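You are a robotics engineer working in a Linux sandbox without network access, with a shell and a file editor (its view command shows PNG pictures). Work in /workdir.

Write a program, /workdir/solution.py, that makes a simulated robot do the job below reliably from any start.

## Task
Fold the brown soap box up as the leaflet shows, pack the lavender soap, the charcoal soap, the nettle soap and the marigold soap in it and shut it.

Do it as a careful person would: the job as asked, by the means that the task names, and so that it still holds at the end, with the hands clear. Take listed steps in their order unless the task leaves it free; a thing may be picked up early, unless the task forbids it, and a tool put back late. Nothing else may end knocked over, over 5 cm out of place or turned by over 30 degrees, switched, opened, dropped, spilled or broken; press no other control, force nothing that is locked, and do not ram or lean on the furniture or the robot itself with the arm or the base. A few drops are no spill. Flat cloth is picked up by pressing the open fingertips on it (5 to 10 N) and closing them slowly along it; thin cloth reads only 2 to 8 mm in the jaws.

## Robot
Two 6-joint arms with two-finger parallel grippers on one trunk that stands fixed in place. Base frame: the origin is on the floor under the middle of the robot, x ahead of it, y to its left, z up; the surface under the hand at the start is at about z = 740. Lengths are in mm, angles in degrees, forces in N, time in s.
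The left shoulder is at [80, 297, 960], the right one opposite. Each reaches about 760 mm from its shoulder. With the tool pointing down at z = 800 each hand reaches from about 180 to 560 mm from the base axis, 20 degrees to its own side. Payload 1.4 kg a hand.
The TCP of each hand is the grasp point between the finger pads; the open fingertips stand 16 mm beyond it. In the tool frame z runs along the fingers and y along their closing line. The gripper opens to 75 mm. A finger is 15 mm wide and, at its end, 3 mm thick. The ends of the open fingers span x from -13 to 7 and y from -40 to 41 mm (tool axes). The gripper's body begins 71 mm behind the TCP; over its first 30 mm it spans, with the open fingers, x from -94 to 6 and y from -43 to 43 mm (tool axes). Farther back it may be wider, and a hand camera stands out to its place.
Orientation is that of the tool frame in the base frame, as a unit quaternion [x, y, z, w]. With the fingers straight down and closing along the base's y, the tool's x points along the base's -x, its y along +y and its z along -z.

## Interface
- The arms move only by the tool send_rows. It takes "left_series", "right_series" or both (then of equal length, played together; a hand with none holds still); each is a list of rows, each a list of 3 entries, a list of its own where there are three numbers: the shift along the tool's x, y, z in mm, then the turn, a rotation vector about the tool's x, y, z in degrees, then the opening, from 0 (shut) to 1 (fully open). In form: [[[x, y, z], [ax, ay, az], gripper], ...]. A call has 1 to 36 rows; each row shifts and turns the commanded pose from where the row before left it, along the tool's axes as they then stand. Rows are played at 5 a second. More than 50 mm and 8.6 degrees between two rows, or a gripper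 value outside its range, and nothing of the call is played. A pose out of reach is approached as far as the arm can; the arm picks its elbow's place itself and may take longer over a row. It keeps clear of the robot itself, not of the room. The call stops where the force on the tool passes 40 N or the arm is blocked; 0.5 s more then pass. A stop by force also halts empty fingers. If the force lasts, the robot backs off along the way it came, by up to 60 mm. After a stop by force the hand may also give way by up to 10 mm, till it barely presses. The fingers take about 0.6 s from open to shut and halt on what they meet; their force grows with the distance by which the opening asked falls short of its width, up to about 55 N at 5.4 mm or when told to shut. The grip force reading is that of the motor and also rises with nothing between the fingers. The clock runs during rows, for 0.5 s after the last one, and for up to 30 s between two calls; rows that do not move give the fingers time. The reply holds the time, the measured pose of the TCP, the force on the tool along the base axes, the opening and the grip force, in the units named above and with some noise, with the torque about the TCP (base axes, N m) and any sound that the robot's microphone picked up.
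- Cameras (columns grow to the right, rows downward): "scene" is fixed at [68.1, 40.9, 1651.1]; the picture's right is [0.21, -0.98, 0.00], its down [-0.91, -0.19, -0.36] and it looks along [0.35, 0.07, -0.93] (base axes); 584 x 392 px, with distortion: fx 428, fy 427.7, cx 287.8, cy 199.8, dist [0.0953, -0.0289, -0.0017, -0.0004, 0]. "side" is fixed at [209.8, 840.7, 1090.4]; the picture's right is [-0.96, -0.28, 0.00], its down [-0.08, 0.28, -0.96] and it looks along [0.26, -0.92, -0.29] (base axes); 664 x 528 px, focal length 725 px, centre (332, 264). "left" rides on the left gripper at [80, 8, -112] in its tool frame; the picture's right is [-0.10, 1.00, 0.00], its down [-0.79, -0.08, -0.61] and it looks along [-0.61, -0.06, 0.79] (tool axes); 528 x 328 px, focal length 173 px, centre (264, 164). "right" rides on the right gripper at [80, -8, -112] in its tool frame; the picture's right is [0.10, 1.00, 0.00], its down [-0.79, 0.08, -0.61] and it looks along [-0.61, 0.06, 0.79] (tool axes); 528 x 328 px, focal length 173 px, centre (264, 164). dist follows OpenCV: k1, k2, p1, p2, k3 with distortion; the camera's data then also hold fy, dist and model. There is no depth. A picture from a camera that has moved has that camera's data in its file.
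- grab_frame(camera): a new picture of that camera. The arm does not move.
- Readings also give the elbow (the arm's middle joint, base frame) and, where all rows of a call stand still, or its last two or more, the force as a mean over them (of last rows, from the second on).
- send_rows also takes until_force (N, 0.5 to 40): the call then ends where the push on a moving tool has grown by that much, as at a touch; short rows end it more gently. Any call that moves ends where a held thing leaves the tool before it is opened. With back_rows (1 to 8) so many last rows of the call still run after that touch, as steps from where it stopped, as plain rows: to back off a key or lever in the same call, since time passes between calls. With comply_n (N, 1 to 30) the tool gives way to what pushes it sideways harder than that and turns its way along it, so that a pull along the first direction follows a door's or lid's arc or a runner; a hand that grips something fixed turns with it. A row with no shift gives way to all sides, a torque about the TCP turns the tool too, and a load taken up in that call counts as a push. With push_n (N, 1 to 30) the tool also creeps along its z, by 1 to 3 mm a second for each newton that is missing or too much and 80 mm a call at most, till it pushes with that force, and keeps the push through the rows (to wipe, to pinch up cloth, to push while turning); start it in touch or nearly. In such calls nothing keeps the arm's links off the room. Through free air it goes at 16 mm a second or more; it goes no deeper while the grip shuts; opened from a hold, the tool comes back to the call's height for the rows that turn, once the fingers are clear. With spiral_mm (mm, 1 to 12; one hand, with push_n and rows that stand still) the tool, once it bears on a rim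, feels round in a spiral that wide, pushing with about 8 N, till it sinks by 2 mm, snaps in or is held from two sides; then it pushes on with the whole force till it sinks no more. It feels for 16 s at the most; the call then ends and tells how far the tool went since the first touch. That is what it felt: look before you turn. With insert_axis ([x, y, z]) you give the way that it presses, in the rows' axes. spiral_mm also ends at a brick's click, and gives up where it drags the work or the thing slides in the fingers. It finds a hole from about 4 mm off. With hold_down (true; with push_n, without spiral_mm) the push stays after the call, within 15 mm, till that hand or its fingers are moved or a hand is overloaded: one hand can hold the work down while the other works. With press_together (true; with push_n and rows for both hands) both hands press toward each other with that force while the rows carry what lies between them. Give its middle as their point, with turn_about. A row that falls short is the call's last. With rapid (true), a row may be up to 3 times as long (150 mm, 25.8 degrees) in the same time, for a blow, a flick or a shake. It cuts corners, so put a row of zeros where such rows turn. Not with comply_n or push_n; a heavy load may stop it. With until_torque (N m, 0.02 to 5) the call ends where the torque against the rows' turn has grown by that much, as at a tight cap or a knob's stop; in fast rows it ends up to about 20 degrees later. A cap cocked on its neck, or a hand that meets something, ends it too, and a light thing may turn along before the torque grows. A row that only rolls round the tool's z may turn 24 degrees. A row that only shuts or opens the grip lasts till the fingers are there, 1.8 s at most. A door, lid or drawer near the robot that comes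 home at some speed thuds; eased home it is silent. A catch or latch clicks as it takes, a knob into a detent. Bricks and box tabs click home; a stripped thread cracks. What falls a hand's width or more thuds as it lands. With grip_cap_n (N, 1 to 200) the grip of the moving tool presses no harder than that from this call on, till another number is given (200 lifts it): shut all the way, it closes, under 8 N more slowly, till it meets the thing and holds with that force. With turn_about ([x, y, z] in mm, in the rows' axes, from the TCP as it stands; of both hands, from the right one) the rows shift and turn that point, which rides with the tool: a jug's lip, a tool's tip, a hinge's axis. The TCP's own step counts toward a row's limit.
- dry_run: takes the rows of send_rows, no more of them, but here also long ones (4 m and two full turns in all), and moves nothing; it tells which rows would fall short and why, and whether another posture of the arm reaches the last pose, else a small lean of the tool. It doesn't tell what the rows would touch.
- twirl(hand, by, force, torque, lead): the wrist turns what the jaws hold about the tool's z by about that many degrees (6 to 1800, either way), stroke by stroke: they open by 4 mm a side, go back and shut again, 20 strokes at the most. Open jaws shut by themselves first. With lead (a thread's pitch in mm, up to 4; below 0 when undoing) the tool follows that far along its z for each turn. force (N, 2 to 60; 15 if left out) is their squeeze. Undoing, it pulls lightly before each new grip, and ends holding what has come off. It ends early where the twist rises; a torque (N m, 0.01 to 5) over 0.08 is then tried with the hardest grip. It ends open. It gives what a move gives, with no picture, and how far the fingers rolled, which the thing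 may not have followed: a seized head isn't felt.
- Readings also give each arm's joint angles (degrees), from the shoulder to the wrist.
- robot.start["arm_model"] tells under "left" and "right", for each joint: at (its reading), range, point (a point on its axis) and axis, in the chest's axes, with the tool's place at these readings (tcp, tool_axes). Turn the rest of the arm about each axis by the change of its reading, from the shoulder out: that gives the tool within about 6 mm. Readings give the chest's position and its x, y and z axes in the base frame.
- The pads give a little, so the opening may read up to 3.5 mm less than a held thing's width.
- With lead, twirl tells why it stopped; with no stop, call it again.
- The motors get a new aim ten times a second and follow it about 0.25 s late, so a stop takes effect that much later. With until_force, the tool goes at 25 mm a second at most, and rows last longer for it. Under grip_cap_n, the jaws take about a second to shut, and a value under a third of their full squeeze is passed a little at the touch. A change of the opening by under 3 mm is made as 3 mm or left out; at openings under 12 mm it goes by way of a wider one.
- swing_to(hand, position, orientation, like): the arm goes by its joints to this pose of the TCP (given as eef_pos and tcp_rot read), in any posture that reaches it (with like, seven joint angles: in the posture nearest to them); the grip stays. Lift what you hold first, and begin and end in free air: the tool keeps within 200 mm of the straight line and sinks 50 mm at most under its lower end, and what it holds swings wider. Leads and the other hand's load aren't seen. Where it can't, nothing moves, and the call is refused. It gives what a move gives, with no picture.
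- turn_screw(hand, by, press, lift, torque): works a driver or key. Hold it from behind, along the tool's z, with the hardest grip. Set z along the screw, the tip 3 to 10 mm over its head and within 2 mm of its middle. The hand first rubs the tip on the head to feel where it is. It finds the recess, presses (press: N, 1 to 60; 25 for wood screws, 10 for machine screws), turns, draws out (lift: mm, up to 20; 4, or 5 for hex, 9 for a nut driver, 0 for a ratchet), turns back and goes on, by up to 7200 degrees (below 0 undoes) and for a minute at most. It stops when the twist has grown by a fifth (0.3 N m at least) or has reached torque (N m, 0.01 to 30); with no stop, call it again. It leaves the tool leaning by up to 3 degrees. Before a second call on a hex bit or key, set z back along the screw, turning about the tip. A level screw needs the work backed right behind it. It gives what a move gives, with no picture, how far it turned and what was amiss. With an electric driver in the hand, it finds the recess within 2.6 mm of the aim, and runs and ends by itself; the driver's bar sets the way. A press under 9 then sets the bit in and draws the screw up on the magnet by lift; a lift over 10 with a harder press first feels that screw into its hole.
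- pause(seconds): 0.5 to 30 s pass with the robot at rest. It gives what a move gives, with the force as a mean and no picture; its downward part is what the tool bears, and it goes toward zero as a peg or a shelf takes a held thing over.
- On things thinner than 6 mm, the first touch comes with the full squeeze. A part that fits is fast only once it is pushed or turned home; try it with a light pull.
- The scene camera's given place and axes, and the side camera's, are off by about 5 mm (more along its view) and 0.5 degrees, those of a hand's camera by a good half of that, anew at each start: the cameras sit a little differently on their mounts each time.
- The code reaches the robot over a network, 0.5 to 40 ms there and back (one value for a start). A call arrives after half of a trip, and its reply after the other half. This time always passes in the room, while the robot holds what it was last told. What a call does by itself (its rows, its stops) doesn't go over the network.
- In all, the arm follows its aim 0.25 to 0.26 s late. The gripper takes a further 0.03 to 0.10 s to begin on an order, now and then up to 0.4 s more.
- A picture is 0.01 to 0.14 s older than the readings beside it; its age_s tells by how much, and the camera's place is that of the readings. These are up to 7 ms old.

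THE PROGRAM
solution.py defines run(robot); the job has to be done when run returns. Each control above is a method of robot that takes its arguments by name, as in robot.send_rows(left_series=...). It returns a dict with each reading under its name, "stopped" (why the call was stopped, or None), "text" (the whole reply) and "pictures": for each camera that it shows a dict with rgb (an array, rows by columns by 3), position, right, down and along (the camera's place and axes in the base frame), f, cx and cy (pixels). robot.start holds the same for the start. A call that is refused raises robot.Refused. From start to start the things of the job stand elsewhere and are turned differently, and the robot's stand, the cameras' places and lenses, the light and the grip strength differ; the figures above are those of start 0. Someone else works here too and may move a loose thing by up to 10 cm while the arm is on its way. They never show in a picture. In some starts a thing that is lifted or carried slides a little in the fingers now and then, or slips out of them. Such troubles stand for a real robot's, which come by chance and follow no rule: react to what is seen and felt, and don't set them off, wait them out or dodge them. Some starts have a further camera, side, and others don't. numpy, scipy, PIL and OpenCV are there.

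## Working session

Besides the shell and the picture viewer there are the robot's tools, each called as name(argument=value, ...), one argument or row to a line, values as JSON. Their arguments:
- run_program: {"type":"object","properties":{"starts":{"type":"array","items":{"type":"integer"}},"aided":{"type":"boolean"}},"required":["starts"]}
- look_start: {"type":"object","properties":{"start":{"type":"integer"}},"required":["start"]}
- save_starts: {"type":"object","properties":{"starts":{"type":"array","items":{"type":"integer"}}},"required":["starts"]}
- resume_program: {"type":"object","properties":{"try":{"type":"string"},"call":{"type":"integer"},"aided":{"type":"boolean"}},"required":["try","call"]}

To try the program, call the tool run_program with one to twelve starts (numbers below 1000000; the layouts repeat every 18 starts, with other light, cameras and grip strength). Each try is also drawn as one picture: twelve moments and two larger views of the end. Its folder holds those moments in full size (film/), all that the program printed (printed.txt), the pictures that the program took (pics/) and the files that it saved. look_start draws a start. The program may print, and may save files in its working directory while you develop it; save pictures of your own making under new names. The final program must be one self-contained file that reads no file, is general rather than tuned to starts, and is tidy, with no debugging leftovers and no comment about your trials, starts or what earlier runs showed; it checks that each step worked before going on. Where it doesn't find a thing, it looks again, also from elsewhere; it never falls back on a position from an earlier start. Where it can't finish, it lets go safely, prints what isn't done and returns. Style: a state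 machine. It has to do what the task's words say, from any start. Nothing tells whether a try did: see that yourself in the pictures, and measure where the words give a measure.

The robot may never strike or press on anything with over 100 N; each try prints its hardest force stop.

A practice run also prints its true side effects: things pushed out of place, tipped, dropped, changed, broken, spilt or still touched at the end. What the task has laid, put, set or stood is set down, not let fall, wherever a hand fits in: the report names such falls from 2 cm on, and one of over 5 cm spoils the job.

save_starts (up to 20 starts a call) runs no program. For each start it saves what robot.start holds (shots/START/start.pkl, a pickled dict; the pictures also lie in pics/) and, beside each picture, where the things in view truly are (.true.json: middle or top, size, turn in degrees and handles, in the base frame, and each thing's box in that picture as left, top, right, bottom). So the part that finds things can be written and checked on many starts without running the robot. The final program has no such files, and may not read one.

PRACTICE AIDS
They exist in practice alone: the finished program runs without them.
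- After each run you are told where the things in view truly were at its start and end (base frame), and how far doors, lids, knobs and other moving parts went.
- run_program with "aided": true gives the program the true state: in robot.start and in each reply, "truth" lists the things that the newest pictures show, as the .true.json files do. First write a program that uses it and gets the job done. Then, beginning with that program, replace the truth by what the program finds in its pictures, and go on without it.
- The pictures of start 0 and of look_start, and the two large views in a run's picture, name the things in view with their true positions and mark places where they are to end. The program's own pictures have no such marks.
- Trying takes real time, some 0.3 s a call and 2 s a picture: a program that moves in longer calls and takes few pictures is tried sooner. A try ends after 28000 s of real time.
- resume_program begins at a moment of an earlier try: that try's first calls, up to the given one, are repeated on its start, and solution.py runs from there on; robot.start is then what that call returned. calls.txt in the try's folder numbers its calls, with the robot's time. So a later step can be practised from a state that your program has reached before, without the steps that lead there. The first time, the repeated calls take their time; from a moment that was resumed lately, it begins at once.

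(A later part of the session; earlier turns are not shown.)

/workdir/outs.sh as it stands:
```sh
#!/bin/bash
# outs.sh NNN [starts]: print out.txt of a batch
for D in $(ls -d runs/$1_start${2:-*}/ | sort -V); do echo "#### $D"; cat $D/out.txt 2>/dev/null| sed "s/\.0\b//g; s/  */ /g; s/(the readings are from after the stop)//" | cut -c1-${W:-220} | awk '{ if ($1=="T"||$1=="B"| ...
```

run_program(
  starts=[19,20,23,24,25,26,29,31,33,34],
  aided=true,
)

```text
start 19: the program ran to its end; ended at 1141 s after 721 calls; force stops 0; side effects: none; picture: runs/081_start19/film.png
truly, at the start (base frame, mm): brown soap box middle [368.0, 81.0, 741.0], turned -100.0 degrees; lavender soap middle [448.0, 278.0, 752.0], turned -114.0 degrees; brown soap box inside top [370.0, 80.0, 743.0], turned -100.0 degrees; charcoal soap middle [551.0, 319.0, 752.0], turned -154.0 degrees; nettle soap middle [460.0, -135.0, 752.0], turned -81.0 degrees; marigold soap middle [356.0, -223.0, 752.0], turned 64.0 degrees; gift crate middle [408.0, 500.0, 756.0], turned -90.0 degrees; brown soap box right front ear middle [256.0, -13.0, 741.0], turned to 0.0 degrees (shut 90.0, open 0.0); brown soap box right side middle [350.0, -29.0, 741.0], turned to 0.0 degrees (shut 90.0, open 0.0); brown soap box front wall middle [276.0, 96.0, 741.0], turned to -0.0 degrees (shut 90.0, open 0.0); brown soap box wall top middle [253.0, 100.0, 741.0], turned to -0.0 degrees (shut 90.0, open 0.0); brown soap box inner wall middle [231.0, 104.0, 741.0], turned to -0.0 degrees (shut 90.0, open 0.0); brown soap box right back ear middle [442.0, -44.0, 741.0], turned to 0.0 degrees (shut 90.0, open 0.0); brown soap box back wall middle [461.0, 65.0, 741.0], turned to -0.0 degrees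 (shut 90.0, open 0.0); brown soap box left front ear middle [293.0, 206.0, 741.0], turned to 0.0 degrees (shut 90.0, open 0.0); brown soap box left side middle [387.0, 190.0, 741.0], turned to 0.0 degrees (shut 90.0, open 0.0)
truly, at the end (base frame, mm): brown soap box middle [334.0, 2.0, 741.0], turned -88.0 degrees; brown soap box inside top [336.0, 2.0, 743.0], turned -88.0 degrees; nettle soap middle [313.0, -44.0, 755.0], turned 92.0 degrees; gift crate middle [408.0, 500.0, 756.0], turned -90.0 degrees; brown soap box left lid wing middle [332.0, 90.0, 773.0], turned to 87.1 degrees (shut 90.0, open 0.0); brown soap box left side middle [331.0, 94.0, 761.0], turned to 89.8 degrees (shut 90.0, open 0.0); brown soap box right lid wing middle [339.0, -85.0, 773.0], turned to 87.1 degrees (shut 90.0, open 0.0); brown soap box right side middle [338.0, -89.0, 761.0], turned to 89.9 degrees (shut 90.0, open 0.0); brown soap box lid middle [340.0, 3.0, 787.0], turned to 84.1 degrees (shut 90.0, open 0.0); brown soap box lid flap middle [260.0, -1.0, 784.0], turned to 48.3 degrees (shut 90.0, open 0.0); brown soap box wall top middle [263.0, -1.0, 781.0], turned to 86.5 degrees (shut 90.0, open 0.0); brown soap box inner wall middle [267.0, 0.0, 762.0], turned to 92.4 degrees (shut 90.0, open 0.0); brown soap box front wall middle [260.0, -1.0, 761.0], turned to 89.2 degrees (shut 90.0, open 0.0); brown soap box back wall middle [408.0, 5.0, 761.0], turned to 90.3 degrees (shut 90.0, open 0.0)
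truly, parts that move: brown soap box right front ear turns from 90 (shut) to 0 (open) degrees: 0 at the start, -48.9 to 162.1 on the way, 89.5 at the end; brown soap box right side turns from 90 (shut) to 0 (open) degrees: 0 at the start, 0 to 153.1 on the way, 89.9 at the end; brown soap box front wall turns from 90 (shut) to 0 (open) degrees: -0 at the start, -0 to 91.4 on the way, 89.2 at the end; brown soap box wall top turns from 90 (shut) to 0 (open) degrees: -0 at the start, -0.1 to 97.9 on the way, 86.5 at the end; brown soap box inner wall turns from 90 (shut) to 0 (open) degrees: -0 at the start, -1.6 to 119.6 on the way, 92.4 at the end; brown soap box right back ear turns from 90 (shut) to 0 (open) degrees: 0 at the start, -48.8 to 172 on the way, 90.8 at the end; brown soap box back wall turns from 90 (shut) to 0 (open) degrees: -0 at the start, -0.4 to 90.7 on the way, 90.3 at the end; brown soap box left front ear turns from 90 (shut) to 0 (open) degrees: 0 at the start, -29.8 to 161.9 on the way, 89.5 at the end

start 20: the program ran to its end; ended at 505 s after 348 calls; force stops 4, the hardest at 40 N; side effects: none; picture: runs/081_start20/film.png
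truly, at the start (base frame, mm): brown soap box middle [318.0, -109.0, 741.0], turned -71.0 degrees; lavender soap middle [290.0, 72.0, 752.0], turned -9.0 degrees; brown soap box inside top [319.0, -108.0, 743.0], turned -71.0 degrees; charcoal soap middle [511.0, 98.0, 752.0], turned 145.0 degrees; nettle soap middle [332.0, -307.0, 752.0], turned 0.0 degrees; marigold soap middle [507.0, -338.0, 752.0], turned -117.0 degrees; brown soap box left side middle [282.0, -3.0, 741.0], turned to 0.0 degrees (shut 90.0, open 0.0); brown soap box right side middle [353.0, -214.0, 741.0], turned to 0.0 degrees (shut 90.0, open 0.0); brown soap box left front ear middle [192.0, -34.0, 742.0], turned to -0.0 degrees (shut 90.0, open 0.0); brown soap box left back ear middle [370.0, 26.0, 741.0], turned to 0.0 degrees (shut 90.0, open 0.0); brown soap box right front ear middle [263.0, -244.0, 741.0], turned to 0.0 degrees (shut 90.0, open 0.0); brown soap box right back ear middle [441.0, -184.0, 741.0], turned to 0.0 degrees (shut 90.0, open 0.0); brown soap box front wall middle [229.0, -139.0, 741.0], turned to -0.0 degrees (shut 90.0, open 0.0); brown soap box back wall middle [406.0, -79.0, 741.0], turned to 0.0 degrees (shut 90.0, open 0.0); brown soap box wall top middle [207.0, -146.0, 741.0], turned to 0.0 degrees (shut 90.0, open 0.0); brown soap box inner wall middle [186.0, -153.0, 741.0], turned to 0.0 degrees (shut 90.0, open 0.0)
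truly, at the end (base frame, mm): brown soap box middle [324.0, -25.0, 741.0], turned -85.0 degrees; lavender soap middle [564.0, 258.0, 752.0], turned 0.0 degrees; brown soap box inside top [325.0, -25.0, 743.0], turned -85.0 degrees; charcoal soap middle [569.0, 347.0, 752.0], turned -180.0 degrees; nettle soap middle [332.0, -307.0, 752.0], turned 0.0 degrees; marigold soap middle [507.0, -338.0, 752.0], turned -117.0 degrees; brown soap box right lid wing middle [515.0, -110.0, 759.0], turned to 0.0 degrees (shut 90.0, open 0.0); brown soap box back wall middle [417.0, -17.0, 745.0], turned to 9.6 degrees (shut 90.0, open 0.0); brown soap box left back ear middle [386.0, 52.0, 763.0], turned to 94.2 degrees (shut 90.0, open 0.0); brown soap box left side middle [315.0, 68.0, 761.0], turned to 83.4 degrees (shut 90.0, open 0.0); brown soap box right back ear middle [399.0, -90.0, 763.0], turned to 93.9 degrees (shut 90.0, open 0.0); brown soap box right side middle [332.0, -118.0, 761.0], turned to 85.2 degrees (shut 90.0, open 0.0); brown soap box front wall middle [230.0, -34.0, 742.0], turned to 0.1 degrees (shut 90.0, open 0.0); brown soap box wall top middle [207.0, -36.0, 742.0], turned to -0.0 degrees (shut 90.0, open 0.0); brown soap box left front ear middle [224.0, 74.0, 759.0], turned to -36.4 degrees (shut 90.0, open 0.0); brown soap box lid middle [504.0, -9.0, 759.0], turned to -0.5 degrees (shut 90.0, open 0.0)
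truly, parts that move: brown soap box left side turns from 90 (shut) to 0 (open) degrees: 0 at the start, -0.2 to 155.4 on the way, 83.4 at the end; brown soap box right side turns from 90 (shut) to 0 (open) degrees: 0 at the start, 0 to 154.5 on the way, 85.2 at the end; brown soap box left front ear turns from 90 (shut) to 0 (open) degrees: -0 at the start, -57 to -0 on the way, -36.4 at the end; brown soap box left back ear turns from 90 (shut) to 0 (open) degrees: 0 at the start, -57 to 172.1 on the way, 94.2 at the end; brown soap box right front ear turns from 90 (shut) to 0 (open) degrees: 0 at the start, -53.6 to 0 on the way, -35.6 at the end; brown soap box right back ear turns from 90 (shut) to 0 (open) degrees: 0 at the start, -53.6 to 172 on the way, 93.9 at the end; brown soap box front wall turns from 90 (shut) to 0 (open) degrees: -0 at the start, -0 to 0.2 on the way, 0.1 at the end; brown soap box back wall turns from 90 (shut) to 0 (open) degrees: 0 at the start, 0 to 39.2 on the way, 9.6 at the end

start 23: the program ran to its end; ended at 809 s after 487 calls; force stops 0; side effects: none; picture: runs/081_start23/film.png
truly, at the start (base frame, mm): brown soap box middle [433.0, -65.0, 741.0], turned -79.0 degrees; lavender soap middle [446.0, 182.0, 752.0], turned -111.0 degrees; brown soap box inside top [434.0, -65.0, 743.0], turned -79.0 degrees; charcoal soap middle [672.0, 162.0, 752.0], turned 88.0 degrees; nettle soap middle [460.0, -405.0, 752.0], turned 157.0 degrees; marigold soap middle [561.0, -290.0, 752.0], turned -128.0 degrees; gift crate middle [458.0, 350.0, 756.0], turned -90.0 degrees; pink face cloth middle [553.0, 663.0, 763.0], its own corners [[556.0, 736.0, 746.0], [499.0, 652.0, 745.0], [588.0, 532.0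, 745.0], [625.0, 736.0, 746.0]], 33% lying open; brown soap box right front ear middle [361.0, -193.0, 741.0], turned to 0.0 degrees (shut 90.0, open 0.0)
truly, at the end (base frame, mm): brown soap box middle [391.0, 15.0, 743.0], turned -89.0 degrees; lavender soap middle [446.0, 182.0, 752.0], turned -111.0 degrees; brown soap box inside top [393.0, 15.0, 745.0], turned -89.0 degrees; charcoal soap middle [672.0, 162.0, 752.0], turned 88.0 degrees; nettle soap middle [460.0, -405.0, 752.0], turned 157.0 degrees; marigold soap middle [561.0, -290.0, 752.0], turned -128.0 degrees; gift crate middle [458.0, 350.0, 756.0], turned -90.0 degrees; brown soap box left side middle [391.0, 108.0, 763.0], turned to 84.5 degrees (shut 90.0, open 0.0); brown soap box left front ear middle [317.0, 83.0, 766.0], turned to 83.2 degrees (shut 90.0, open 0.0); brown soap box right front ear middle [319.0, -63.0, 772.0], turned to 82.0 degrees (shut 90.0, open 0.0); brown soap box right side middle [393.0, -84.0, 761.0], turned to 67.1 degrees (shut 90.0, open 0.0); brown soap box left back ear middle [465.0, 87.0, 763.0], turned to 80.9 degrees (shut 90.0, open 0.0); brown soap box inner wall middle [280.0, 14.0, 767.0], turned to 11.7 degrees (shut 90.0, open 0.0); brown soap box right back ear middle [462.0, -63.0, 768.0], turned to 93.6 degrees (shut 90.0, open 0.0); brown soap box wall top middle [278.0, 14.0, 745.0], turned to 90.7 degrees (shut 90.0, open 0.0); brown soap box front wall middle [298.0, 14.0, 743.0], turned to -6.3 degrees (shut 90.0, open 0.0)
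truly, parts that move: brown soap box right front ear turns from 90 (shut) to 0 (open) degrees: 0 at the start, -24.4 to 159.6 on the way, 82 at the end; brown soap box right side turns from 90 (shut) to 0 (open) degrees: 0 at the start, 0 to 145.4 on the way, 67.1 at the end; brown soap box inner wall turns from 90 (shut) to 0 (open) degrees: 0 at the start, -2.5 to 27.9 on the way, 11.7 at the end; brown soap box wall top turns from 90 (shut) to 0 (open) degrees: 0 at the start, 0 to 154.2 on the way, 90.7 at the end; brown soap box front wall turns from 90 (shut) to 0 (open) degrees: -0 at the start, -42.4 to 14.9 on the way, -6.3 at the end; brown soap box left front ear turns from 90 (shut) to 0 (open) degrees: 0 at the start, -45.3 to 162.4 on the way, 83.2 at the end; brown soap box right back ear turns from 90 (shut) to 0 (open) degrees: 0 at the start, -24.4 to 172.1 on the way, 93.6 at the end; brown soap box left side turns from 90 (shut) to 0 (open) degrees: 0 at the start, 0 to 151.9 on the way, 84.5 at the end

start 24: the program ran to its end; ended at 717 s after 463 calls; force stops 0; side effects: none; picture: runs/081_start24/film.png
truly, at the start (base frame, mm): brown soap box middle [381.0, -82.0, 741.0], turned -84.0 degrees; lavender soap middle [304.0, 191.0, 752.0], turned 119.0 degrees; brown soap box inside top [383.0, -81.0, 743.0], turned -84.0 degrees; charcoal soap middle [579.0, 151.0, 752.0], turned -146.0 degrees; nettle soap middle [301.0, -306.0, 752.0], turned 77.0 degrees; marigold soap middle [401.0, -291.0, 752.0], turned 10.0 degrees; brown soap box left front ear middle [274.0, 18.0, 741.0], turned to 0.0 degrees (shut 90.0, open 0.0); brown soap box left side middle [368.0, 29.0, 741.0], turned to 0.0 degrees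 (shut 90.0, open 0.0); brown soap box right side middle [393.0, -192.0, 741.0], turned to 0.0 degrees (shut 90.0, open 0.0); brown soap box front wall middle [288.0, -92.0, 741.0], turned to -0.0 degrees (shut 90.0, open 0.0); brown soap box wall top middle [265.0, -95.0, 741.0], turned to 0.0 degrees (shut 90.0, open 0.0); brown soap box right front ear middle [299.0, -202.0, 741.0], turned to 0.0 degrees (shut 90.0, open 0.0); brown soap box inner wall middle [243.0, -97.0, 741.0], turned to 0.0 degrees (shut 90.0, open 0.0); brown soap box right back ear middle [486.0, -181.0, 741.0], turned to 0.0 degrees (shut 90.0, open 0.0); brown soap box left back ear middle [461.0, 39.0, 741.0], turned to 0.0 degrees (shut 90.0, open 0.0); brown soap box back wall middle [474.0, -71.0, 741.0], turned to -0.0 degrees (shut 90.0, open 0.0)
truly, at the end (base frame, mm): brown soap box middle [387.0, -3.0, 741.0], turned -92.0 degrees; lavender soap middle [304.0, 191.0, 752.0], turned 119.0 degrees; brown soap box inside top [389.0, -3.0, 743.0], turned -92.0 degrees; charcoal soap middle [434.0, 181.0, 752.0], turned 180.0 degrees; nettle soap middle [301.0, -306.0, 752.0], turned 77.0 degrees; marigold soap middle [401.0, -291.0, 752.0], turned 10.0 degrees; gift crate middle [408.0, 350.0, 756.0], turned -90.0 degrees; brown soap box left side middle [391.0, 90.0, 761.0], turned to 85.1 degrees (shut 90.0, open 0.0); brown soap box left front ear middle [316.0, 69.0, 763.0], turned to 82.1 degrees (shut 90.0, open 0.0); brown soap box right side middle [384.0, -98.0, 761.0], turned to 78.9 degrees (shut 90.0, open 0.0); brown soap box right front ear middle [311.0, -72.0, 765.0], turned to 82.8 degrees (shut 90.0, open 0.0); brown soap box left back ear middle [459.0, 66.0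, 763.0], turned to 92.7 degrees (shut 90.0, open 0.0); brown soap box right back ear middle [458.0, -79.0, 765.0], turned to 82.9 degrees (shut 90.0, open 0.0); brown soap box inner wall middle [276.0, 1.0, 769.0], turned to 4.0 degrees (shut 90.0, open 0.0); brown soap box wall top middle [274.0, 1.0, 747.0], turned to 87.8 degrees (shut 90.0, open 0.0); brown soap box front wall middle [294.0, 1.0, 742.0], turned to 2.4 degrees (shut 90.0, open 0.0)
truly, parts that move: brown soap box left front ear turns from 90 (shut) to 0 (open) degrees: 0 at the start, -77.7 to 160.7 on the way, 82.1 at the end; brown soap box left side turns from 90 (shut) to 0 (open) degrees: 0 at the start, 0 to 160.8 on the way, 85.1 at the end; brown soap box right side turns from 90 (shut) to 0 (open) degrees: 0 at the start, 0 to 145.1 on the way, 78.9 at the end; brown soap box front wall turns from 90 (shut) to 0 (open) degrees: -0 at the start, -3.5 to 23.3 on the way, 2.4 at the end; brown soap box wall top turns from 90 (shut) to 0 (open) degrees: 0 at the start, 0 to 152 on the way, 87.8 at the end; brown soap box right front ear turns from 90 (shut) to 0 (open) degrees: 0 at the start, -23.5 to 160.5 on the way, 82.8 at the end; brown soap box inner wall turns from 90 (shut) to 0 (open) degrees: 0 at the start, 0 to 17.4 on the way, 4 at the end; brown soap box right back ear turns from 90 (shut) to 0 (open) degrees: 0 at the start, -23.5 to 172 on the way, 82.9 at the end

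start 25: the program ran to its end; ended at 1050 s after 800 calls; force stops 0; side effects: none; picture: runs/081_start25/film.png
truly, at the start (base frame, mm): brown soap box middle [480.0, 54.0, 741.0], turned -174.0 degrees; lavender soap middle [309.0, 242.0, 752.0], turned -157.0 degrees; brown soap box inside top [480.0, 53.0, 743.0], turned -174.0 degrees; charcoal soap middle [455.0, 288.0, 752.0], turned -12.0 degrees; nettle soap middle [211.0, -300.0, 752.0], turned 32.0 degrees; marigold soap middle [367.0, -282.0, 752.0], turned 99.0 degrees; brown soap box right front ear middle [359.0, 137.0, 741.0], turned to 0.0 degrees (shut 90.0, open 0.0); brown soap box right side middle [369.0, 43.0, 741.0], turned to 0.0 degrees (shut 90.0, open 0.0); brown soap box right back ear middle [379.0, -50.0, 741.0], turned to 0.0 degrees (shut 90.0, open 0.0); brown soap box right lid wing middle [398.0, -140.0, 741.0], turned to 0.0 degrees (shut 90.0, open 0.0); brown soap box front wall middle [470.0, 148.0, 741.0], turned to -0.0 degrees (shut 90.0, open 0.0); brown soap box wall top middle [467.0, 170.0, 741.0], turned to 0.0 degrees (shut 90.0, open 0.0); brown soap box inner wall middle [465.0, 193.0, 741.0], turned to 0.0 degrees (shut 90.0, open 0.0); brown soap box lid middle [498.0, -127.0, 741.0], turned to 0.0 degrees (shut 90.0, open 0.0); brown soap box back wall middle [489.0, -39.0, 741.0], turned to -0.0 degrees (shut 90.0, open 0.0); brown soap box lid flap middle [507.0, -211.0, 741.0], turned to 0.0 degrees (shut 90.0, open 0.0)
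truly, at the end (base frame, mm): brown soap box middle [351.0, -1.0, 741.0], turned -90.0 degrees; lavender soap middle [384.0, 41.0, 755.0], turned 89.0 degrees; brown soap box inside top [352.0, -1.0, 743.0], turned -90.0 degrees; charcoal soap middle [327.0, 43.0, 755.0], turned -89.0 degrees; nettle soap middle [211.0, -300.0, 752.0], turned 32.0 degrees; marigold soap middle [385.0, -44.0, 755.0], turned -90.0 degrees; gift crate middle [308.0, 450.0, 756.0], turned -90.0 degrees; brown soap box right side middle [351.0, -92.0, 761.0], turned to 90.1 degrees (shut 90.0, open 0.0); brown soap box left side middle [350.0, 91.0, 761.0], turned to 90.2 degrees (shut 90.0, open 0.0); brown soap box wall top middle [280.0, -1.0, 781.0], turned to 88.1 degrees (shut 90.0, open 0.0); brown soap box front wall middle [276.0, -1.0, 761.0], turned to 89.2 degrees (shut 90.0, open 0.0); brown soap box inner wall middle [283.0, -1.0, 762.0], turned to 90.9 degrees (shut 90.0, open 0.0); brown soap box right back ear middle [421.0, -70.0, 761.0], turned to 90.9 degrees (shut 90.0, open 0.0); brown soap box left back ear middle [421.0, 69.0, 761.0], turned to 90.2 degrees (shut 90.0, open 0.0); brown soap box left lid wing middle [519.0, 101.0, 800.0], turned to 6.7 degrees (shut 90.0, open 0.0); brown soap box right lid wing middle [520.0, -102.0, 798.0], turned to 0.0 degrees (shut 90.0, open 0.0)
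truly, parts that move: brown soap box right front ear turns from 90 (shut) to 0 (open) degrees: 0 at the start, -59.2 to 157.9 on the way, 89.5 at the end; brown soap box right side turns from 90 (shut) to 0 (open) degrees: 0 at the start, -0.1 to 156.1 on the way, 90.1 at the end; brown soap box right back ear turns from 90 (shut) to 0 (open) degrees: 0 at the start, -59.2 to 172.1 on the way, 90.9 at the end; brown soap box right lid wing turns from 90 (shut) to 0 (open) degrees: 0 at the start, -0.2 to 0 on the way, 0 at the end; brown soap box front wall turns from 90 (shut) to 0 (open) degrees: -0 at the start, -0.1 to 91.8 on the way, 89.2 at the end; brown soap box wall top turns from 90 (shut) to 0 (open) degrees: 0 at the start, -0.1 to 98.1 on the way, 88.1 at the end; brown soap box inner wall turns from 90 (shut) to 0 (open) degrees: 0 at the start, 0 to 116.4 on the way, 90.9 at the end; brown soap box lid turns from 90 (shut) to 0 (open) degrees: 0 at the start, -0.9 to 0.5 on the way, -0.9 at the end

start 26: the program ran to its end; ended at 705 s after 449 calls; force stops 0; side effects: none; picture: runs/081_start26/film.png
truly, at the start (base frame, mm): brown soap box middle [430.0, -37.0, 741.0], turned -90.0 degrees; lavender soap middle [280.0, 205.0, 752.0], turned -60.0 degrees; brown soap box inside top [432.0, -37.0, 743.0], turned -90.0 degrees; charcoal soap middle [502.0, 205.0, 752.0], turned 122.0 degrees; nettle soap middle [463.0, -238.0, 752.0], turned 69.0 degrees; marigold soap middle [357.0, -229.0, 752.0], turned 113.0 degrees; brown soap box left front ear middle [335.0, 74.0, 741.0], turned to 0.0 degrees (shut 90.0, open 0.0); brown soap box right front ear middle [335.0, -148.0, 741.0], turned to 0.0 degrees (shut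 90.0, open 0.0); brown soap box right side middle [430.0, -148.0, 741.0], turned to 0.0 degrees (shut 90.0, open 0.0); brown soap box left side middle [430.0, 74.0, 741.0], turned to 0.0 degrees (shut 90.0, open 0.0); brown soap box wall top middle [313.0, -37.0, 741.0], turned to 0.0 degrees (shut 90.0, open 0.0); brown soap box front wall middle [336.0, -37.0, 741.0], turned to -0.0 degrees (shut 90.0, open 0.0); brown soap box inner wall middle [291.0, -37.0, 741.0], turned to 0.0 degrees (shut 90.0, open 0.0); brown soap box right back ear middle [523.0, -148.0, 741.0], turned to 0.0 degrees (shut 90.0, open 0.0); brown soap box left back ear middle [523.0, 74.0, 741.0], turned to 0.0 degrees (shut 90.0, open 0.0); brown soap box back wall middle [524.0, -37.0, 741.0], turned to -0.0 degrees (shut 90.0, open 0.0)
truly, at the end (base frame, mm): brown soap box middle [393.0, -19.0, 741.0], turned -90.0 degrees; lavender soap middle [280.0, 205.0, 752.0], turned -60.0 degrees; brown soap box inside top [394.0, -19.0, 743.0], turned -90.0 degrees; charcoal soap middle [502.0, 205.0, 752.0], turned 122.0 degrees; nettle soap middle [460.0, -243.0, 752.0], turned 0.0 degrees; marigold soap middle [357.0, -229.0, 752.0], turned 113.0 degrees; gift crate middle [408.0, 400.0, 756.0], turned -90.0 degrees; brown soap box right side middle [393.0, -112.0, 761.0], turned to 85.7 degrees (shut 90.0, open 0.0); brown soap box right front ear middle [318.0, -88.0, 763.0], turned to 81.4 degrees (shut 90.0, open 0.0); brown soap box left side middle [393.0, 74.0, 761.0], turned to 86.9 degrees (shut 90.0, open 0.0); brown soap box left front ear middle [318.0, 50.0, 762.0], turned to 80.9 degrees (shut 90.0, open 0.0); brown soap box right back ear middle [462.0, -89.0, 762.0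], turned to 93.6 degrees (shut 90.0, open 0.0); brown soap box inner wall middle [263.0, -19.0, 768.0], turned to 1.0 degrees (shut 90.0, open 0.0); brown soap box wall top middle [278.0, -19.0, 751.0], turned to 36.9 degrees (shut 90.0, open 0.0); brown soap box front wall middle [299.0, -19.0, 745.0], turned to 10.5 degrees (shut 90.0, open 0.0); brown soap box left back ear middle [464.0, 52.0, 762.0], turned to 88.5 degrees (shut 90.0, open 0.0)
truly, parts that move: brown soap box left front ear turns from 90 (shut) to 0 (open) degrees: 0 at the start, -70.1 to 158.8 on the way, 80.9 at the end; brown soap box right front ear turns from 90 (shut) to 0 (open) degrees: 0 at the start, -38.9 to 162.3 on the way, 81.4 at the end; brown soap box right side turns from 90 (shut) to 0 (open) degrees: 0 at the start, 0 to 150 on the way, 85.7 at the end; brown soap box left side turns from 90 (shut) to 0 (open) degrees: 0 at the start, 0 to 159.4 on the way, 86.9 at the end; brown soap box wall top turns from 90 (shut) to 0 (open) degrees: 0 at the start, 0 to 64.8 on the way, 36.9 at the end; brown soap box front wall turns from 90 (shut) to 0 (open) degrees: -0 at the start, -0 to 39.2 on the way, 10.5 at the end; brown soap box inner wall turns from 90 (shut) to 0 (open) degrees: 0 at the start, -0.4 to 11.4 on the way, 1 at the end; brown soap box right back ear turns from 90 (shut) to 0 (open) degrees: 0 at the start, -38.9 to 172 on the way, 93.6 at the end

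start 29: the program ran to its end; ended at 724 s after 472 calls; force stops 2, the hardest at 40 N; side effects: soap box is still touched; soap box roll is still touched; picture: runs/081_start29/film.png
truly, at the start (base frame, mm): brown soap box middle [378.0, -70.0, 741.0], turned -77.0 degrees; lavender soap middle [262.0, 114.0, 752.0], turned 147.0 degrees; brown soap box inside top [380.0, -70.0, 743.0], turned -77.0 degrees; charcoal soap middle [362.0, 155.0, 752.0], turned -5.0 degrees; nettle soap middle [229.0, -262.0, 752.0], turned -96.0 degrees; marigold soap middle [381.0, -272.0, 752.0], turned -113.0 degrees; brown soap box right front ear middle [312.0, -200.0, 741.0], turned to 0.0 degrees (shut 90.0, open 0.0); brown soap box right side middle [404.0, -178.0, 741.0], turned to 0.0 degrees (shut 90.0, open 0.0); brown soap box front wall middle [287.0, -92.0, 741.0], turned to -0.0 degrees (shut 90.0, open 0.0); brown soap box wall top middle [265.0, -97.0, 741.0], turned to 0.0 degrees (shut 90.0, open 0.0); brown soap box inner wall middle [243.0, -103.0, 741.0], turned to 0.0 degrees (shut 90.0, open 0.0); brown soap box left front ear middle [260.0, 16.0, 741.0], turned to 0.0 degrees (shut 90.0, open 0.0); brown soap box right back ear middle [495.0, -156.0, 741.0], turned to 0.0 degrees (shut 90.0, open 0.0); brown soap box left side middle [353.0, 38.0, 741.0], turned to 0.0 degrees (shut 90.0, open 0.0); brown soap box back wall middle [470.0, -48.0, 741.0], turned to -0.0 degrees (shut 90.0, open 0.0); brown soap box left back ear middle [443.0, 59.0, 741.0], turned to 0.0 degrees (shut 90.0, open 0.0)
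truly, at the end (base frame, mm): brown soap box middle [397.0, -42.0, 741.0], turned -89.0 degrees; lavender soap middle [273.0, 136.0, 752.0], turned -180.0 degrees; brown soap box inside top [399.0, -42.0, 743.0], turned -89.0 degrees; charcoal soap middle [362.0, 155.0, 752.0], turned -5.0 degrees; nettle soap middle [229.0, -262.0, 752.0], turned -96.0 degrees; marigold soap middle [381.0, -272.0, 752.0], turned -113.0 degrees; brown soap box right front ear middle [333.0, -112.0, 762.0], turned to 104.2 degrees (shut 90.0, open 0.0); brown soap box left side middle [396.0, 51.0, 761.0], turned to 86.9 degrees (shut 90.0, open 0.0); brown soap box wall top middle [328.0, -43.0, 781.0], turned to 79.1 degrees (shut 90.0, open 0.0); brown soap box left back ear middle [468.0, 30.0, 762.0], turned to 87.4 degrees (shut 90.0, open 0.0); brown soap box front wall middle [324.0, -43.0, 761.0], turned to 91.5 degrees (shut 90.0, open 0.0); brown soap box inner wall middle [350.0, -42.0, 781.0], turned to 11.4 degrees (shut 90.0, open 0.0); brown soap box left front ear middle [333.0, 27.0, 762.0], turned to 107.3 degrees (shut 90.0, open 0.0); brown soap box back wall middle [489.0, -40.0, 751.0], turned to 29.1 degrees (shut 90.0, open 0.0); brown soap box right side middle [398.0, -134.0, 761.0], turned to 86.8 degrees (shut 90.0, open 0.0); brown soap box right back ear middle [467.0, -111.0, 762.0], turned to 93.7 degrees (shut 90.0, open 0.0)
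truly, parts that move: brown soap box right front ear turns from 90 (shut) to 0 (open) degrees: 0 at the start, -29.2 to 161.3 on the way, 104.2 at the end; brown soap box right side turns from 90 (shut) to 0 (open) degrees: 0 at the start, -0.1 to 147.4 on the way, 86.8 at the end; brown soap box front wall turns from 90 (shut) to 0 (open) degrees: -0 at the start, -0 to 92.3 on the way, 91.5 at the end; brown soap box wall top turns from 90 (shut) to 0 (open) degrees: 0 at the start, 0 to 84.2 on the way, 79.1 at the end; brown soap box inner wall turns from 90 (shut) to 0 (open) degrees: 0 at the start, -3 to 33.4 on the way, 11.4 at the end; brown soap box left front ear turns from 90 (shut) to 0 (open) degrees: 0 at the start, -41.9 to 162.9 on the way, 107.3 at the end; brown soap box right back ear turns from 90 (shut) to 0 (open) degrees: 0 at the start, -29.1 to 172.1 on the way, 93.7 at the end; brown soap box left side turns from 90 (shut) to 0 (open) degrees: 0 at the start, -0.1 to 150.9 on the way, 86.9 at the end

start 31: the program ran to its end; ended at 764 s after 503 calls; force stops 1, the hardest at 40 N; side effects: none; picture: runs/081_start31/film.png
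truly, at the start (base frame, mm): brown soap box middle [420.0, 43.0, 741.0], turned -100.0 degrees; lavender soap middle [356.0, 259.0, 752.0], turned -73.0 degrees; brown soap box inside top [422.0, 43.0, 743.0], turned -100.0 degrees; charcoal soap middle [474.0, 243.0, 752.0], turned 45.0 degrees; nettle soap middle [628.0, -188.0, 752.0], turned 109.0 degrees; marigold soap middle [489.0, -209.0, 752.0], turned -65.0 degrees; brown soap box left front ear middle [346.0, 168.0, 741.0], turned to 0.0 degrees (shut 90.0, open 0.0); brown soap box left side middle [439.0, 152.0, 741.0], turned to 0.0 degrees (shut 90.0, open 0.0); brown soap box front wall middle [328.0, 59.0, 741.0], turned to -0.0 degrees (shut 90.0, open 0.0); brown soap box wall top middle [305.0, 63.0, 741.0], turned to -0.0 degrees (shut 90.0, open 0.0); brown soap box inner wall middle [283.0, 67.0, 741.0], turned to -0.0 degrees (shut 90.0, open 0.0); brown soap box right front ear middle [307.0, -50.0, 741.0], turned to 0.0 degrees (shut 90.0, open 0.0); brown soap box right side middle [401.0, -67.0, 741.0], turned to 0.0 degrees (shut 90.0, open 0.0); brown soap box left back ear middle [531.0, 136.0, 741.0], turned to 0.0 degrees (shut 90.0, open 0.0); brown soap box back wall middle [512.0, 27.0, 741.0], turned to -0.0 degrees (shut 90.0, open 0.0); brown soap box right back ear middle [493.0, -82.0, 741.0], turned to 0.0 degrees (shut 90.0, open 0.0)
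truly, at the end (base frame, mm): brown soap box middle [349.0, 24.0, 741.0], turned -90.0 degrees; lavender soap middle [385.0, 67.0, 755.0], turned -90.0 degrees; brown soap box inside top [351.0, 24.0, 743.0], turned -90.0 degrees; charcoal soap middle [323.0, 68.0, 755.0], turned -89.0 degrees; nettle soap middle [628.0, -188.0, 752.0], turned 109.0 degrees; marigold soap middle [386.0, -16.0, 755.0], turned 90.0 degrees; gift crate middle [458.0, 450.0, 756.0], turned -90.0 degrees; brown soap box left side middle [349.0, 116.0, 761.0], turned to 89.7 degrees (shut 90.0, open 0.0); brown soap box left front ear middle [278.0, 91.0, 761.0], turned to 89.5 degrees (shut 90.0, open 0.0); brown soap box right side middle [350.0, -67.0, 761.0], turned to 90.5 degrees (shut 90.0, open 0.0); brown soap box left back ear middle [421.0, 94.0, 761.0], turned to 86.8 degrees (shut 90.0, open 0.0); brown soap box right front ear middle [279.0, -43.0, 761.0], turned to 89.5 degrees (shut 90.0, open 0.0); brown soap box left lid wing middle [518.0, 127.0, 798.0], turned to 9.1 degrees (shut 90.0, open 0.0); brown soap box wall top middle [278.0, 24.0, 781.0], turned to 87.9 degrees (shut 90.0, open 0.0); brown soap box right back ear middle [422.0, -44.0, 761.0], turned to 86.9 degrees (shut 90.0, open 0.0); brown soap box inner wall middle [282.0, 24.0, 762.0], turned to 91.1 degrees (shut 90.0, open 0.0)
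truly, parts that move: brown soap box left front ear turns from 90 (shut) to 0 (open) degrees: 0 at the start, -23.2 to 160 on the way, 89.5 at the end; brown soap box left side turns from 90 (shut) to 0 (open) degrees: 0 at the start, 0 to 144.9 on the way, 89.7 at the end; brown soap box front wall turns from 90 (shut) to 0 (open) degrees: -0 at the start, -0 to 91.7 on the way, 89.2 at the end; brown soap box wall top turns from 90 (shut) to 0 (open) degrees: -0 at the start, -0 to 97.9 on the way, 87.9 at the end; brown soap box inner wall turns from 90 (shut) to 0 (open) degrees: -0 at the start, -1.5 to 120.9 on the way, 91.1 at the end; brown soap box right front ear turns from 90 (shut) to 0 (open) degrees: 0 at the start, -78.5 to 161.2 on the way, 89.5 at the end; brown soap box right side turns from 90 (shut) to 0 (open) degrees: 0 at the start, 0 to 160.9 on the way, 90.5 at the end; brown soap box left back ear turns from 90 (shut) to 0 (open) degrees: 0 at the start, -23.2 to 172.1 on the way, 86.8 at the end

start 33: the program ran to its end; ended at 710 s after 470 calls; force stops 1, the hardest at 47 N; side effects: none; picture: runs/081_start33/film.png
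truly, at the start (base frame, mm): brown soap box middle [414.0, -55.0, 741.0], turned -92.0 degrees; lavender soap middle [320.0, 169.0, 752.0], turned -5.0 degrees; brown soap box inside top [415.0, -55.0, 743.0], turned -92.0 degrees; charcoal soap middle [465.0, 249.0, 752.0], turned -178.0 degrees; nettle soap middle [301.0, -337.0, 752.0], turned 161.0 degrees; marigold soap middle [539.0, -235.0, 752.0], turned -103.0 degrees; brown soap box right front ear middle [315.0, -163.0, 741.0], turned to 0.0 degrees (shut 90.0, open 0.0); brown soap box right side middle [410.0, -166.0, 741.0], turned to 0.0 degrees (shut 90.0, open 0.0); brown soap box left front ear middle [323.0, 59.0, 741.0], turned to 0.0 degrees (shut 90.0, open 0.0); brown soap box front wall middle [320.0, -52.0, 741.0], turned to -0.0 degrees (shut 90.0, open 0.0); brown soap box wall top middle [297.0, -51.0, 741.0], turned to 0.0 degrees (shut 90.0, open 0.0); brown soap box inner wall middle [275.0, -50.0, 741.0], turned to 0.0 degrees (shut 90.0, open 0.0); brown soap box right back ear middle [503.0, -169.0, 741.0], turned to 0.0 degrees (shut 90.0, open 0.0); brown soap box left side middle [418.0, 56.0, 741.0], turned to 0.0 degrees (shut 90.0, open 0.0); brown soap box back wall middle [507.0, -58.0, 741.0], turned to -0.0 degrees (shut 90.0, open 0.0); brown soap box right lid wing middle [595.0, -163.0, 741.0], turned to 0.0 degrees (shut 90.0, open 0.0)
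truly, at the end (base frame, mm): brown soap box middle [362.0, 13.0, 741.0], turned -98.0 degrees; lavender soap middle [320.0, 169.0, 752.0], turned -5.0 degrees; brown soap box inside top [364.0, 13.0, 743.0], turned -98.0 degrees; charcoal soap middle [465.0, 249.0, 752.0], turned -178.0 degrees; nettle soap middle [301.0, -337.0, 752.0], turned 161.0 degrees; marigold soap middle [539.0, -235.0, 752.0], turned -103.0 degrees; gift crate middle [408.0, 400.0, 756.0], turned -90.0 degrees; brown soap box left side middle [374.0, 104.0, 761.0], turned to 89.6 degrees (shut 90.0, open 0.0); brown soap box right side middle [350.0, -78.0, 761.0], turned to 89.3 degrees (shut 90.0, open 0.0); brown soap box wall top middle [292.0, 22.0, 780.0], turned to 91.5 degrees (shut 90.0, open 0.0); brown soap box left back ear middle [441.0, 72.0, 761.0], turned to 90.6 degrees (shut 90.0, open 0.0); brown soap box right back ear middle [422.0, -65.0, 761.0], turned to 92.8 degrees (shut 90.0, open 0.0); brown soap box front wall middle [288.0, 22.0, 761.0], turned to 89.2 degrees (shut 90.0, open 0.0); brown soap box inner wall middle [295.0, 22.0, 761.0], turned to 87.4 degrees (shut 90.0, open 0.0); brown soap box right lid wing middle [519.0, -110.0, 793.0], turned to 0.0 degrees (shut 90.0, open 0.0); brown soap box left lid wing middle [545.0, 91.0, 795.0], turned to 8.6 degrees (shut 90.0, open 0.0)
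truly, parts that move: brown soap box right front ear turns from 90 (shut) to 0 (open) degrees: 0 at the start, -45.6 to 160.7 on the way, 89.5 at the end; brown soap box right side turns from 90 (shut) to 0 (open) degrees: 0 at the start, 0 to 152.1 on the way, 89.3 at the end; brown soap box left front ear turns from 90 (shut) to 0 (open) degrees: 0 at the start, -76.3 to 163 on the way, 89.5 at the end; brown soap box front wall turns from 90 (shut) to 0 (open) degrees: -0 at the start, -0 to 91.8 on the way, 89.2 at the end; brown soap box wall top turns from 90 (shut) to 0 (open) degrees: 0 at the start, 0 to 97.6 on the way, 91.5 at the end; brown soap box inner wall turns from 90 (shut) to 0 (open) degrees: 0 at the start, 0 to 119.8 on the way, 87.4 at the end; brown soap box right back ear turns from 90 (shut) to 0 (open) degrees: 0 at the start, -45.6 to 172.1 on the way, 92.8 at the end; brown soap box left side turns from 90 (shut) to 0 (open) degrees: 0 at the start, 0 to 160.5 on the way, 89.6 at the end

start 34: the program ran to its end; ended at 197 s after 159 calls; force stops 0; side effects: soap box is still touched; picture: runs/081_start34/film.png
truly, at the start (base frame, mm): brown soap box middle [312.0, -43.0, 741.0], turned -79.0 degrees; lavender soap middle [293.0, 192.0, 752.0], turned -60.0 degrees; brown soap box inside top [313.0, -43.0, 743.0], turned -79.0 degrees; charcoal soap middle [437.0, 135.0, 752.0], turned -161.0 degrees; nettle soap middle [385.0, -369.0, 752.0], turned 152.0 degrees; marigold soap middle [402.0, -275.0, 752.0], turned 67.0 degrees; brown soap box right side middle [332.0, -152.0, 741.0], turned to 0.0 degrees (shut 90.0, open 0.0); brown soap box left side middle [291.0, 66.0, 741.0], turned to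 0.0 degrees (shut 90.0, open 0.0); brown soap box right front ear middle [239.0, -170.0, 741.0], turned to 0.0 degrees (shut 90.0, open 0.0); brown soap box left front ear middle [197.0, 48.0, 741.0], turned to 0.0 degrees (shut 90.0, open 0.0); brown soap box right back ear middle [424.0, -135.0, 741.0], turned to 0.0 degrees (shut 90.0, open 0.0); brown soap box left back ear middle [382.0, 83.0, 741.0], turned to 0.0 degrees (shut 90.0, open 0.0); brown soap box front wall middle [219.0, -61.0, 741.0], turned to -0.0 degrees (shut 90.0, open 0.0); brown soap box wall top middle [197.0, -65.0, 741.0], turned to 0.0 degrees (shut 90.0, open 0.0); brown soap box back wall middle [404.0, -26.0, 741.0], turned to -0.0 degrees (shut 90.0, open 0.0); brown soap box inner wall middle [175.0, -69.0, 741.0], turned to 0.0 degrees (shut 90.0, open 0.0)
truly, at the end (base frame, mm): brown soap box middle [293.0, -84.0, 741.0], turned -76.0 degrees; lavender soap middle [293.0, 192.0, 752.0], turned -60.0 degrees; brown soap box inside top [295.0, -83.0, 743.0], turned -76.0 degrees; charcoal soap middle [412.0, 181.0, 752.0], turned -180.0 degrees; nettle soap middle [385.0, -369.0, 752.0], turned 152.0 degrees; marigold soap middle [402.0, -275.0, 752.0], turned 67.0 degrees; brown soap box left side middle [268.0, 19.0, 755.0], turned to 42.4 degrees (shut 90.0, open 0.0); brown soap box right side middle [320.0, -192.0, 742.0], turned to 0.3 degrees (shut 90.0, open 0.0); brown soap box front wall middle [202.0, -106.0, 742.0], turned to 0.2 degrees (shut 90.0, open 0.0); brown soap box left front ear middle [176.0, -4.0, 755.0], turned to 0.0 degrees (shut 90.0, open 0.0); brown soap box back wall middle [384.0, -61.0, 741.0], turned to 0.0 degrees (shut 90.0, open 0.0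); brown soap box right front ear middle [228.0, -214.0, 742.0], turned to 0.2 degrees (shut 90.0, open 0.0); brown soap box left back ear middle [358.0, 41.0, 755.0], turned to 0.1 degrees (shut 90.0, open 0.0); brown soap box wall top middle [180.0, -112.0, 742.0], turned to -0.0 degrees (shut 90.0, open 0.0); brown soap box right back ear middle [410.0, -169.0, 742.0], turned to 0.1 degrees (shut 90.0, open 0.0); brown soap box inner wall middle [158.0, -117.0, 742.0], turned to -0.0 degrees (shut 90.0, open 0.0)
truly, parts that move: brown soap box right side turns from 90 (shut) to 0 (open) degrees: 0 at the start, 0 to 0.3 on the way, 0.3 at the end; brown soap box left side turns from 90 (shut) to 0 (open) degrees: 0 at the start, 0 to 90.9 on the way, 42.4 at the end; brown soap box right front ear turns from 90 (shut) to 0 (open) degrees: 0 at the start, 0 to 0.2 on the way, 0.2 at the end; brown soap box left front ear turns from 90 (shut) to 0 (open) degrees: 0 at the start, 0 to 0 on the way, 0 at the end; brown soap box right back ear turns from 90 (shut) to 0 (open) degrees: 0 at the start, 0 to 0.1 on the way, 0.1 at the end; brown soap box left back ear turns from 90 (shut) to 0 (open) degrees: 0 at the start, 0 to 0.1 on the way, 0.1 at the end; brown soap box front wall turns from 90 (shut) to 0 (open) degrees: -0 at the start, -0 to 0.2 on the way, 0.2 at the end; brown soap box wall top turns from 90 (shut) to 0 (open) degrees: 0 at the start, 0 to 0 on the way, -0 at the end
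```

```bash
cd /workdir; W=150 ./outs.sh 081 19; W=150 ./outs.sh 081 20;  W=150 ./outs.sh 081 34
```

```text
#### runs/081_start19/

survey 370,83,-9 edge 215 room [175. 657.] stations [360 395 350]
off [2. 1.7 0.7]
 > carry_soap 43 lavender left (449,282,67) ->(445,285) (0, 0, 0)
 > carry_soap 62 nettle right (463,-134,-81) ->(450,-210) (0, 0, 0) T 370,83,-9 
 > raise_side 90 left T 370,83,-9 LS=82 LFE=-14 LBE=-14 
 > raise_side 129 right T 370,83,-8 RS=86 RFE=-35 RBE=-35 
 > shift_box 168 360 T 362,1,-0 
 > fold_ear 182 left 1 T 361,3,-0 LBE=94 
 > fold_ear 205 right 1 T 361,2,-0 RBE=95 
 > tip_tray 226 T 362,-0,-0 B=8 
 > raise_back 246 T 362,-0,1 B=34 RW=8 
 > shift_box 258 395 T 394,2,1 ERR FL-14
 > fold_ear 273 left -1 T 394,4,-0 FL=-18 LFE=83 
 > fold_ear 288 right -1 T 393,-2,1 FL=-22 RFE=83 
 > pry_front 304 T 393,-3,1 
 > pry_front 320 T 394,-4,1 I=-16 FL=-16 ERR T+22
 > pry_front 336 T 395,-5,3 F=21 T=37 I=2 FL=-20 
 > roll_front 352
 ! 372 ['heard: click, click'] T 396,-6,4 F=89 T=78 I=101 FL=-16 LS=90 LFE=90 RS=90 RFE=90 
 > seat_front 380 T 396,-6,4 T=88 I=90 
 > shift_box 394 350 T 349,-2,-0 
 > carry_soap 409 marigold right (359,-223,64) ->(384,-47) (0, 0, 0) T 349,-2,-0 FL=0 RBE=90 ERR FL-14
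 > carry_soap 435 nettle right (455,-210,0) ->(323,-46) (0, 0, 0) T 349,-2,-0 ERR FL-13
 > carry_soap 461 lavender left (450,286,0) ->(384,39) (0, 180, 0) T 349,-2,-0 ERR FL-13
 > carry_soap 472 lavender left (421,362,-2) ->(384,40) (0, 180, 0) T 349,-2,-0 FL=-16 
 > carry_soap 498 charcoal left (553,321,26) ->(324,40) (0, 180, 12) T 349,-2,-0 FL=-1 ERR FL-13
 > fold_flap 521 T 350,0,2 FL=62 
 > fold_wing 549 left T 347,2,4 L=14 FL=46 LW=61 
 > fold_wing 574 right T 347,2,4 RW=62 
 > lower_lid 600 T 345,2,3 B=41 L=22 
 > lower_lid 620 T 343,2,4 B=89 L=67 FL=49 LW=87 RW=87 
 > tuck_flap 640 T 337,3,3 L=84 
 > tuck_flap 667
 ! 670 ["left hand out of reach, : row 11 (row 11: the arm would meet the robot's body; short by 10 mm and 2 degrees)"]
 l 670 -100,20,76 tip -95,27,82 rot 0,1,2 F -1,4,-1 w0 
 r 670 33,-28,57 tip 36,-29,56 rot 0,0,0 F 2,1,1 w0 
## TROUBLE 673 tucking a pose is out of reach T 337,3,3 
 > tuck_flap 685
 ! 688 ["left hand out of reach, : row 11 (row 11: the arm would meet the robot's body; short by 9 mm and 2 degrees)"]
 l 688 -101,20,77 tip -94,26,80 rot 0,1,2 F 2,-2,2 w0 
 r 688 33,-28,57 tip 35,-27,58 rot 0,0,0 F 0,0,1 w0 
## TROUBLE 691 tucking a pose is out of reach T 337,3,3 
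 > tuck_flap 703
 ! 706 ["left hand out of reach, : row 11 (row 11: the arm would meet the robot's body; short by 7 mm and 2 degrees)"]
 l 706 -101,20,77 tip -95,25,82 rot 0,1,2 F -1,1,1 w0 
 r 706 33,-28,57 tip 37,-28,58 rot 0,0,0 F 1,0,0 w0 
## TROUBLE 709 tucking a pose is out of reach T 337,3,3 
GAVE UP tucking
#### runs/081_start20/

survey 316,-105,19 edge 155 room [148. 604.] stations [321. 395. 350.]
off [-1.9 4. -0.5]
 > carry_soap 43 lavender left (288,78,-9) ->(565,265) (0, 0, 12)
 > carry_soap 62 charcoal left (510,103,-33) ->(565,355) (0, 0, 18) T 315,-105,19 
 > turn_blank 90 T 322,-20,4 
 > raise_side 107 left
 ! 116 ['stopped in row 9 (left hand): the force on the tool passed its limit at 40 N ; ']
 l 116 -8,122,1 0,-3,-1 tip -9,141,1 rot 1,0,1 F 0,0,1 w30 
 r 116 -8,-10,3 0,0,-25 tip -4,-6,9 rot 2,0,0 F -1,0,0 w0 
## TROUBLE 119 raising_sides stopped in row 9 (left hand): the force on the tool passed i T 321,-20,4 
 > raise_side 133 left T 321,-19,4 
 > raise_side 155 left T 321,-19,4 LS=86 LFE=-37 LBE=-37 
 > raise_side 193 right T 321,-19,4 RS=85 RFE=-36 RBE=-36 
 > fold_ear 233 left 1 T 321,-18,4 LBE=95 
 > fold_ear 257 right 1 T 320,-18,4 RBE=94 
 > tip_tray 278 T 322,-18,4 B=8 ERR 1,4,0 
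 > raise_back 298
 ! 304 ['stopped in row 4 (right hand): the force on the tool passed its limit at 40 N ; ']
 l 304 10,0,3 0,0,-22 tip 10,-5,9 rot -1,0,0 F 1,-1,0 w0 
 r 304 57,-92,111 -2,0,-1 tip 187,-124,7 rot 1,0,0 F -4,0,0 w0 
## TROUBLE 307 easing_back stopped in row 4 (right hand): the force on the tool passed T 321,-18,5 
 > raise_back 321
 ! 324 ['stopped in row 4 (right hand): the force on the tool passed its limit at 40 N ; ']
 l 324 10,0,3 0,0,-22 tip 12,-5,9 rot -1,0,0 F 0,-1,0 w0 
 r 324 57,-92,111 -2,0,-1 tip 189,-130,7 rot 0,0,-1 F -3,0,1 w0 
## TROUBLE 327 easing_back stopped in row 4 (right hand): the force on the tool passed T 322,-19,5 
 > raise_back 341
 ! 345 ['stopped in row 4 (right hand): the force on the tool passed its limit at 40 N ; ']
 l 345 10,0,3 0,0,-22 tip 11,-6,10 rot -1,0,0 F 2,-1,0 w0 
 r 345 57,-92,111 -2,0,-1 tip 191,-136,8 rot 0,0,-1 F 5,-1,-2 w9.9 
## TROUBLE 348 easing_back stopped in row 4 (right hand): the force on the tool passed 
#### runs/081_start34/

survey 310,-45,11 edge 155 room [148. 603.] stations [320. 395. 350.]
off [-1.9 -1.7 -0.2]
 > carry_soap 49 charcoal left (436,134,19) ->(410,180) (0, 0, 0) T 310,-45,11 
 > raise_side 81 left
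 ! 87 ['stopped in row 5 (left hand): the arm was blocked (hand on something outside); ']
 l 87 -8,125,21 0,-15,1 tip -6,136,22 rot 3,-1,-1 F 0,2,1 w46 
 r 87 -8,-10,3 0,6,-25 tip -10,-6,9 rot 1,1,0 F -1,0,0 w0 
## TROUBLE 90 raising_sides stopped in row 5 (left hand): the arm was blocked (hand on s T 309,-45,11 LS=10 
 > raise_side 104 left
 ! 113 ["left hand out of reach, : row 4 (row 4: the arm would meet the robot's body; short by 3 mm and 4 degrees)"]
 l 113 -8,122,1 0,-3,-1 tip -7,141,19 rot 4,0,0 F 1,-1,0 w30 
 r 113 -8,-10,3 0,0,-25 tip -11,-14,0 rot -1,1,0 F 0,0,24 w0 
## TROUBLE 116 raising_sides a pose is out of reach T 295,-75,13 LS=42 
 > raise_side 131 left
 ! 135 ["left hand out of reach, : row 5 (row 5: the arm would meet the robot's body; short by 8 mm and 0 degrees)"]
 l 135 -8,112,15 0,-3,3 tip -7,141,36 rot -4,0,0 F 0,1,0 w30.4 
 r 135 -8,-30,3 0,0,-20 tip -7,-33,1 rot -1,0,0 F 1,0,19 w0 
## TROUBLE 138 raising_sides a pose is out of reach T 291,-86,14 
 > raise_side 152 left
 ! 156 ["left hand out of reach, : row 5 (row 5: the arm would meet the robot's body; short by 9 mm and 0 degrees)"]
 l 156 -8,112,15 0,-3,3 tip -8,142,35 rot -4,0,0 F -3,3,4 w30.4 
 r 156 -8,-30,3 0,0,-20 tip -8,-34,1 rot -1,0,0 F 2,0,18 w0 
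## TROUBLE 159 raising_sides a pose is out of reach
```

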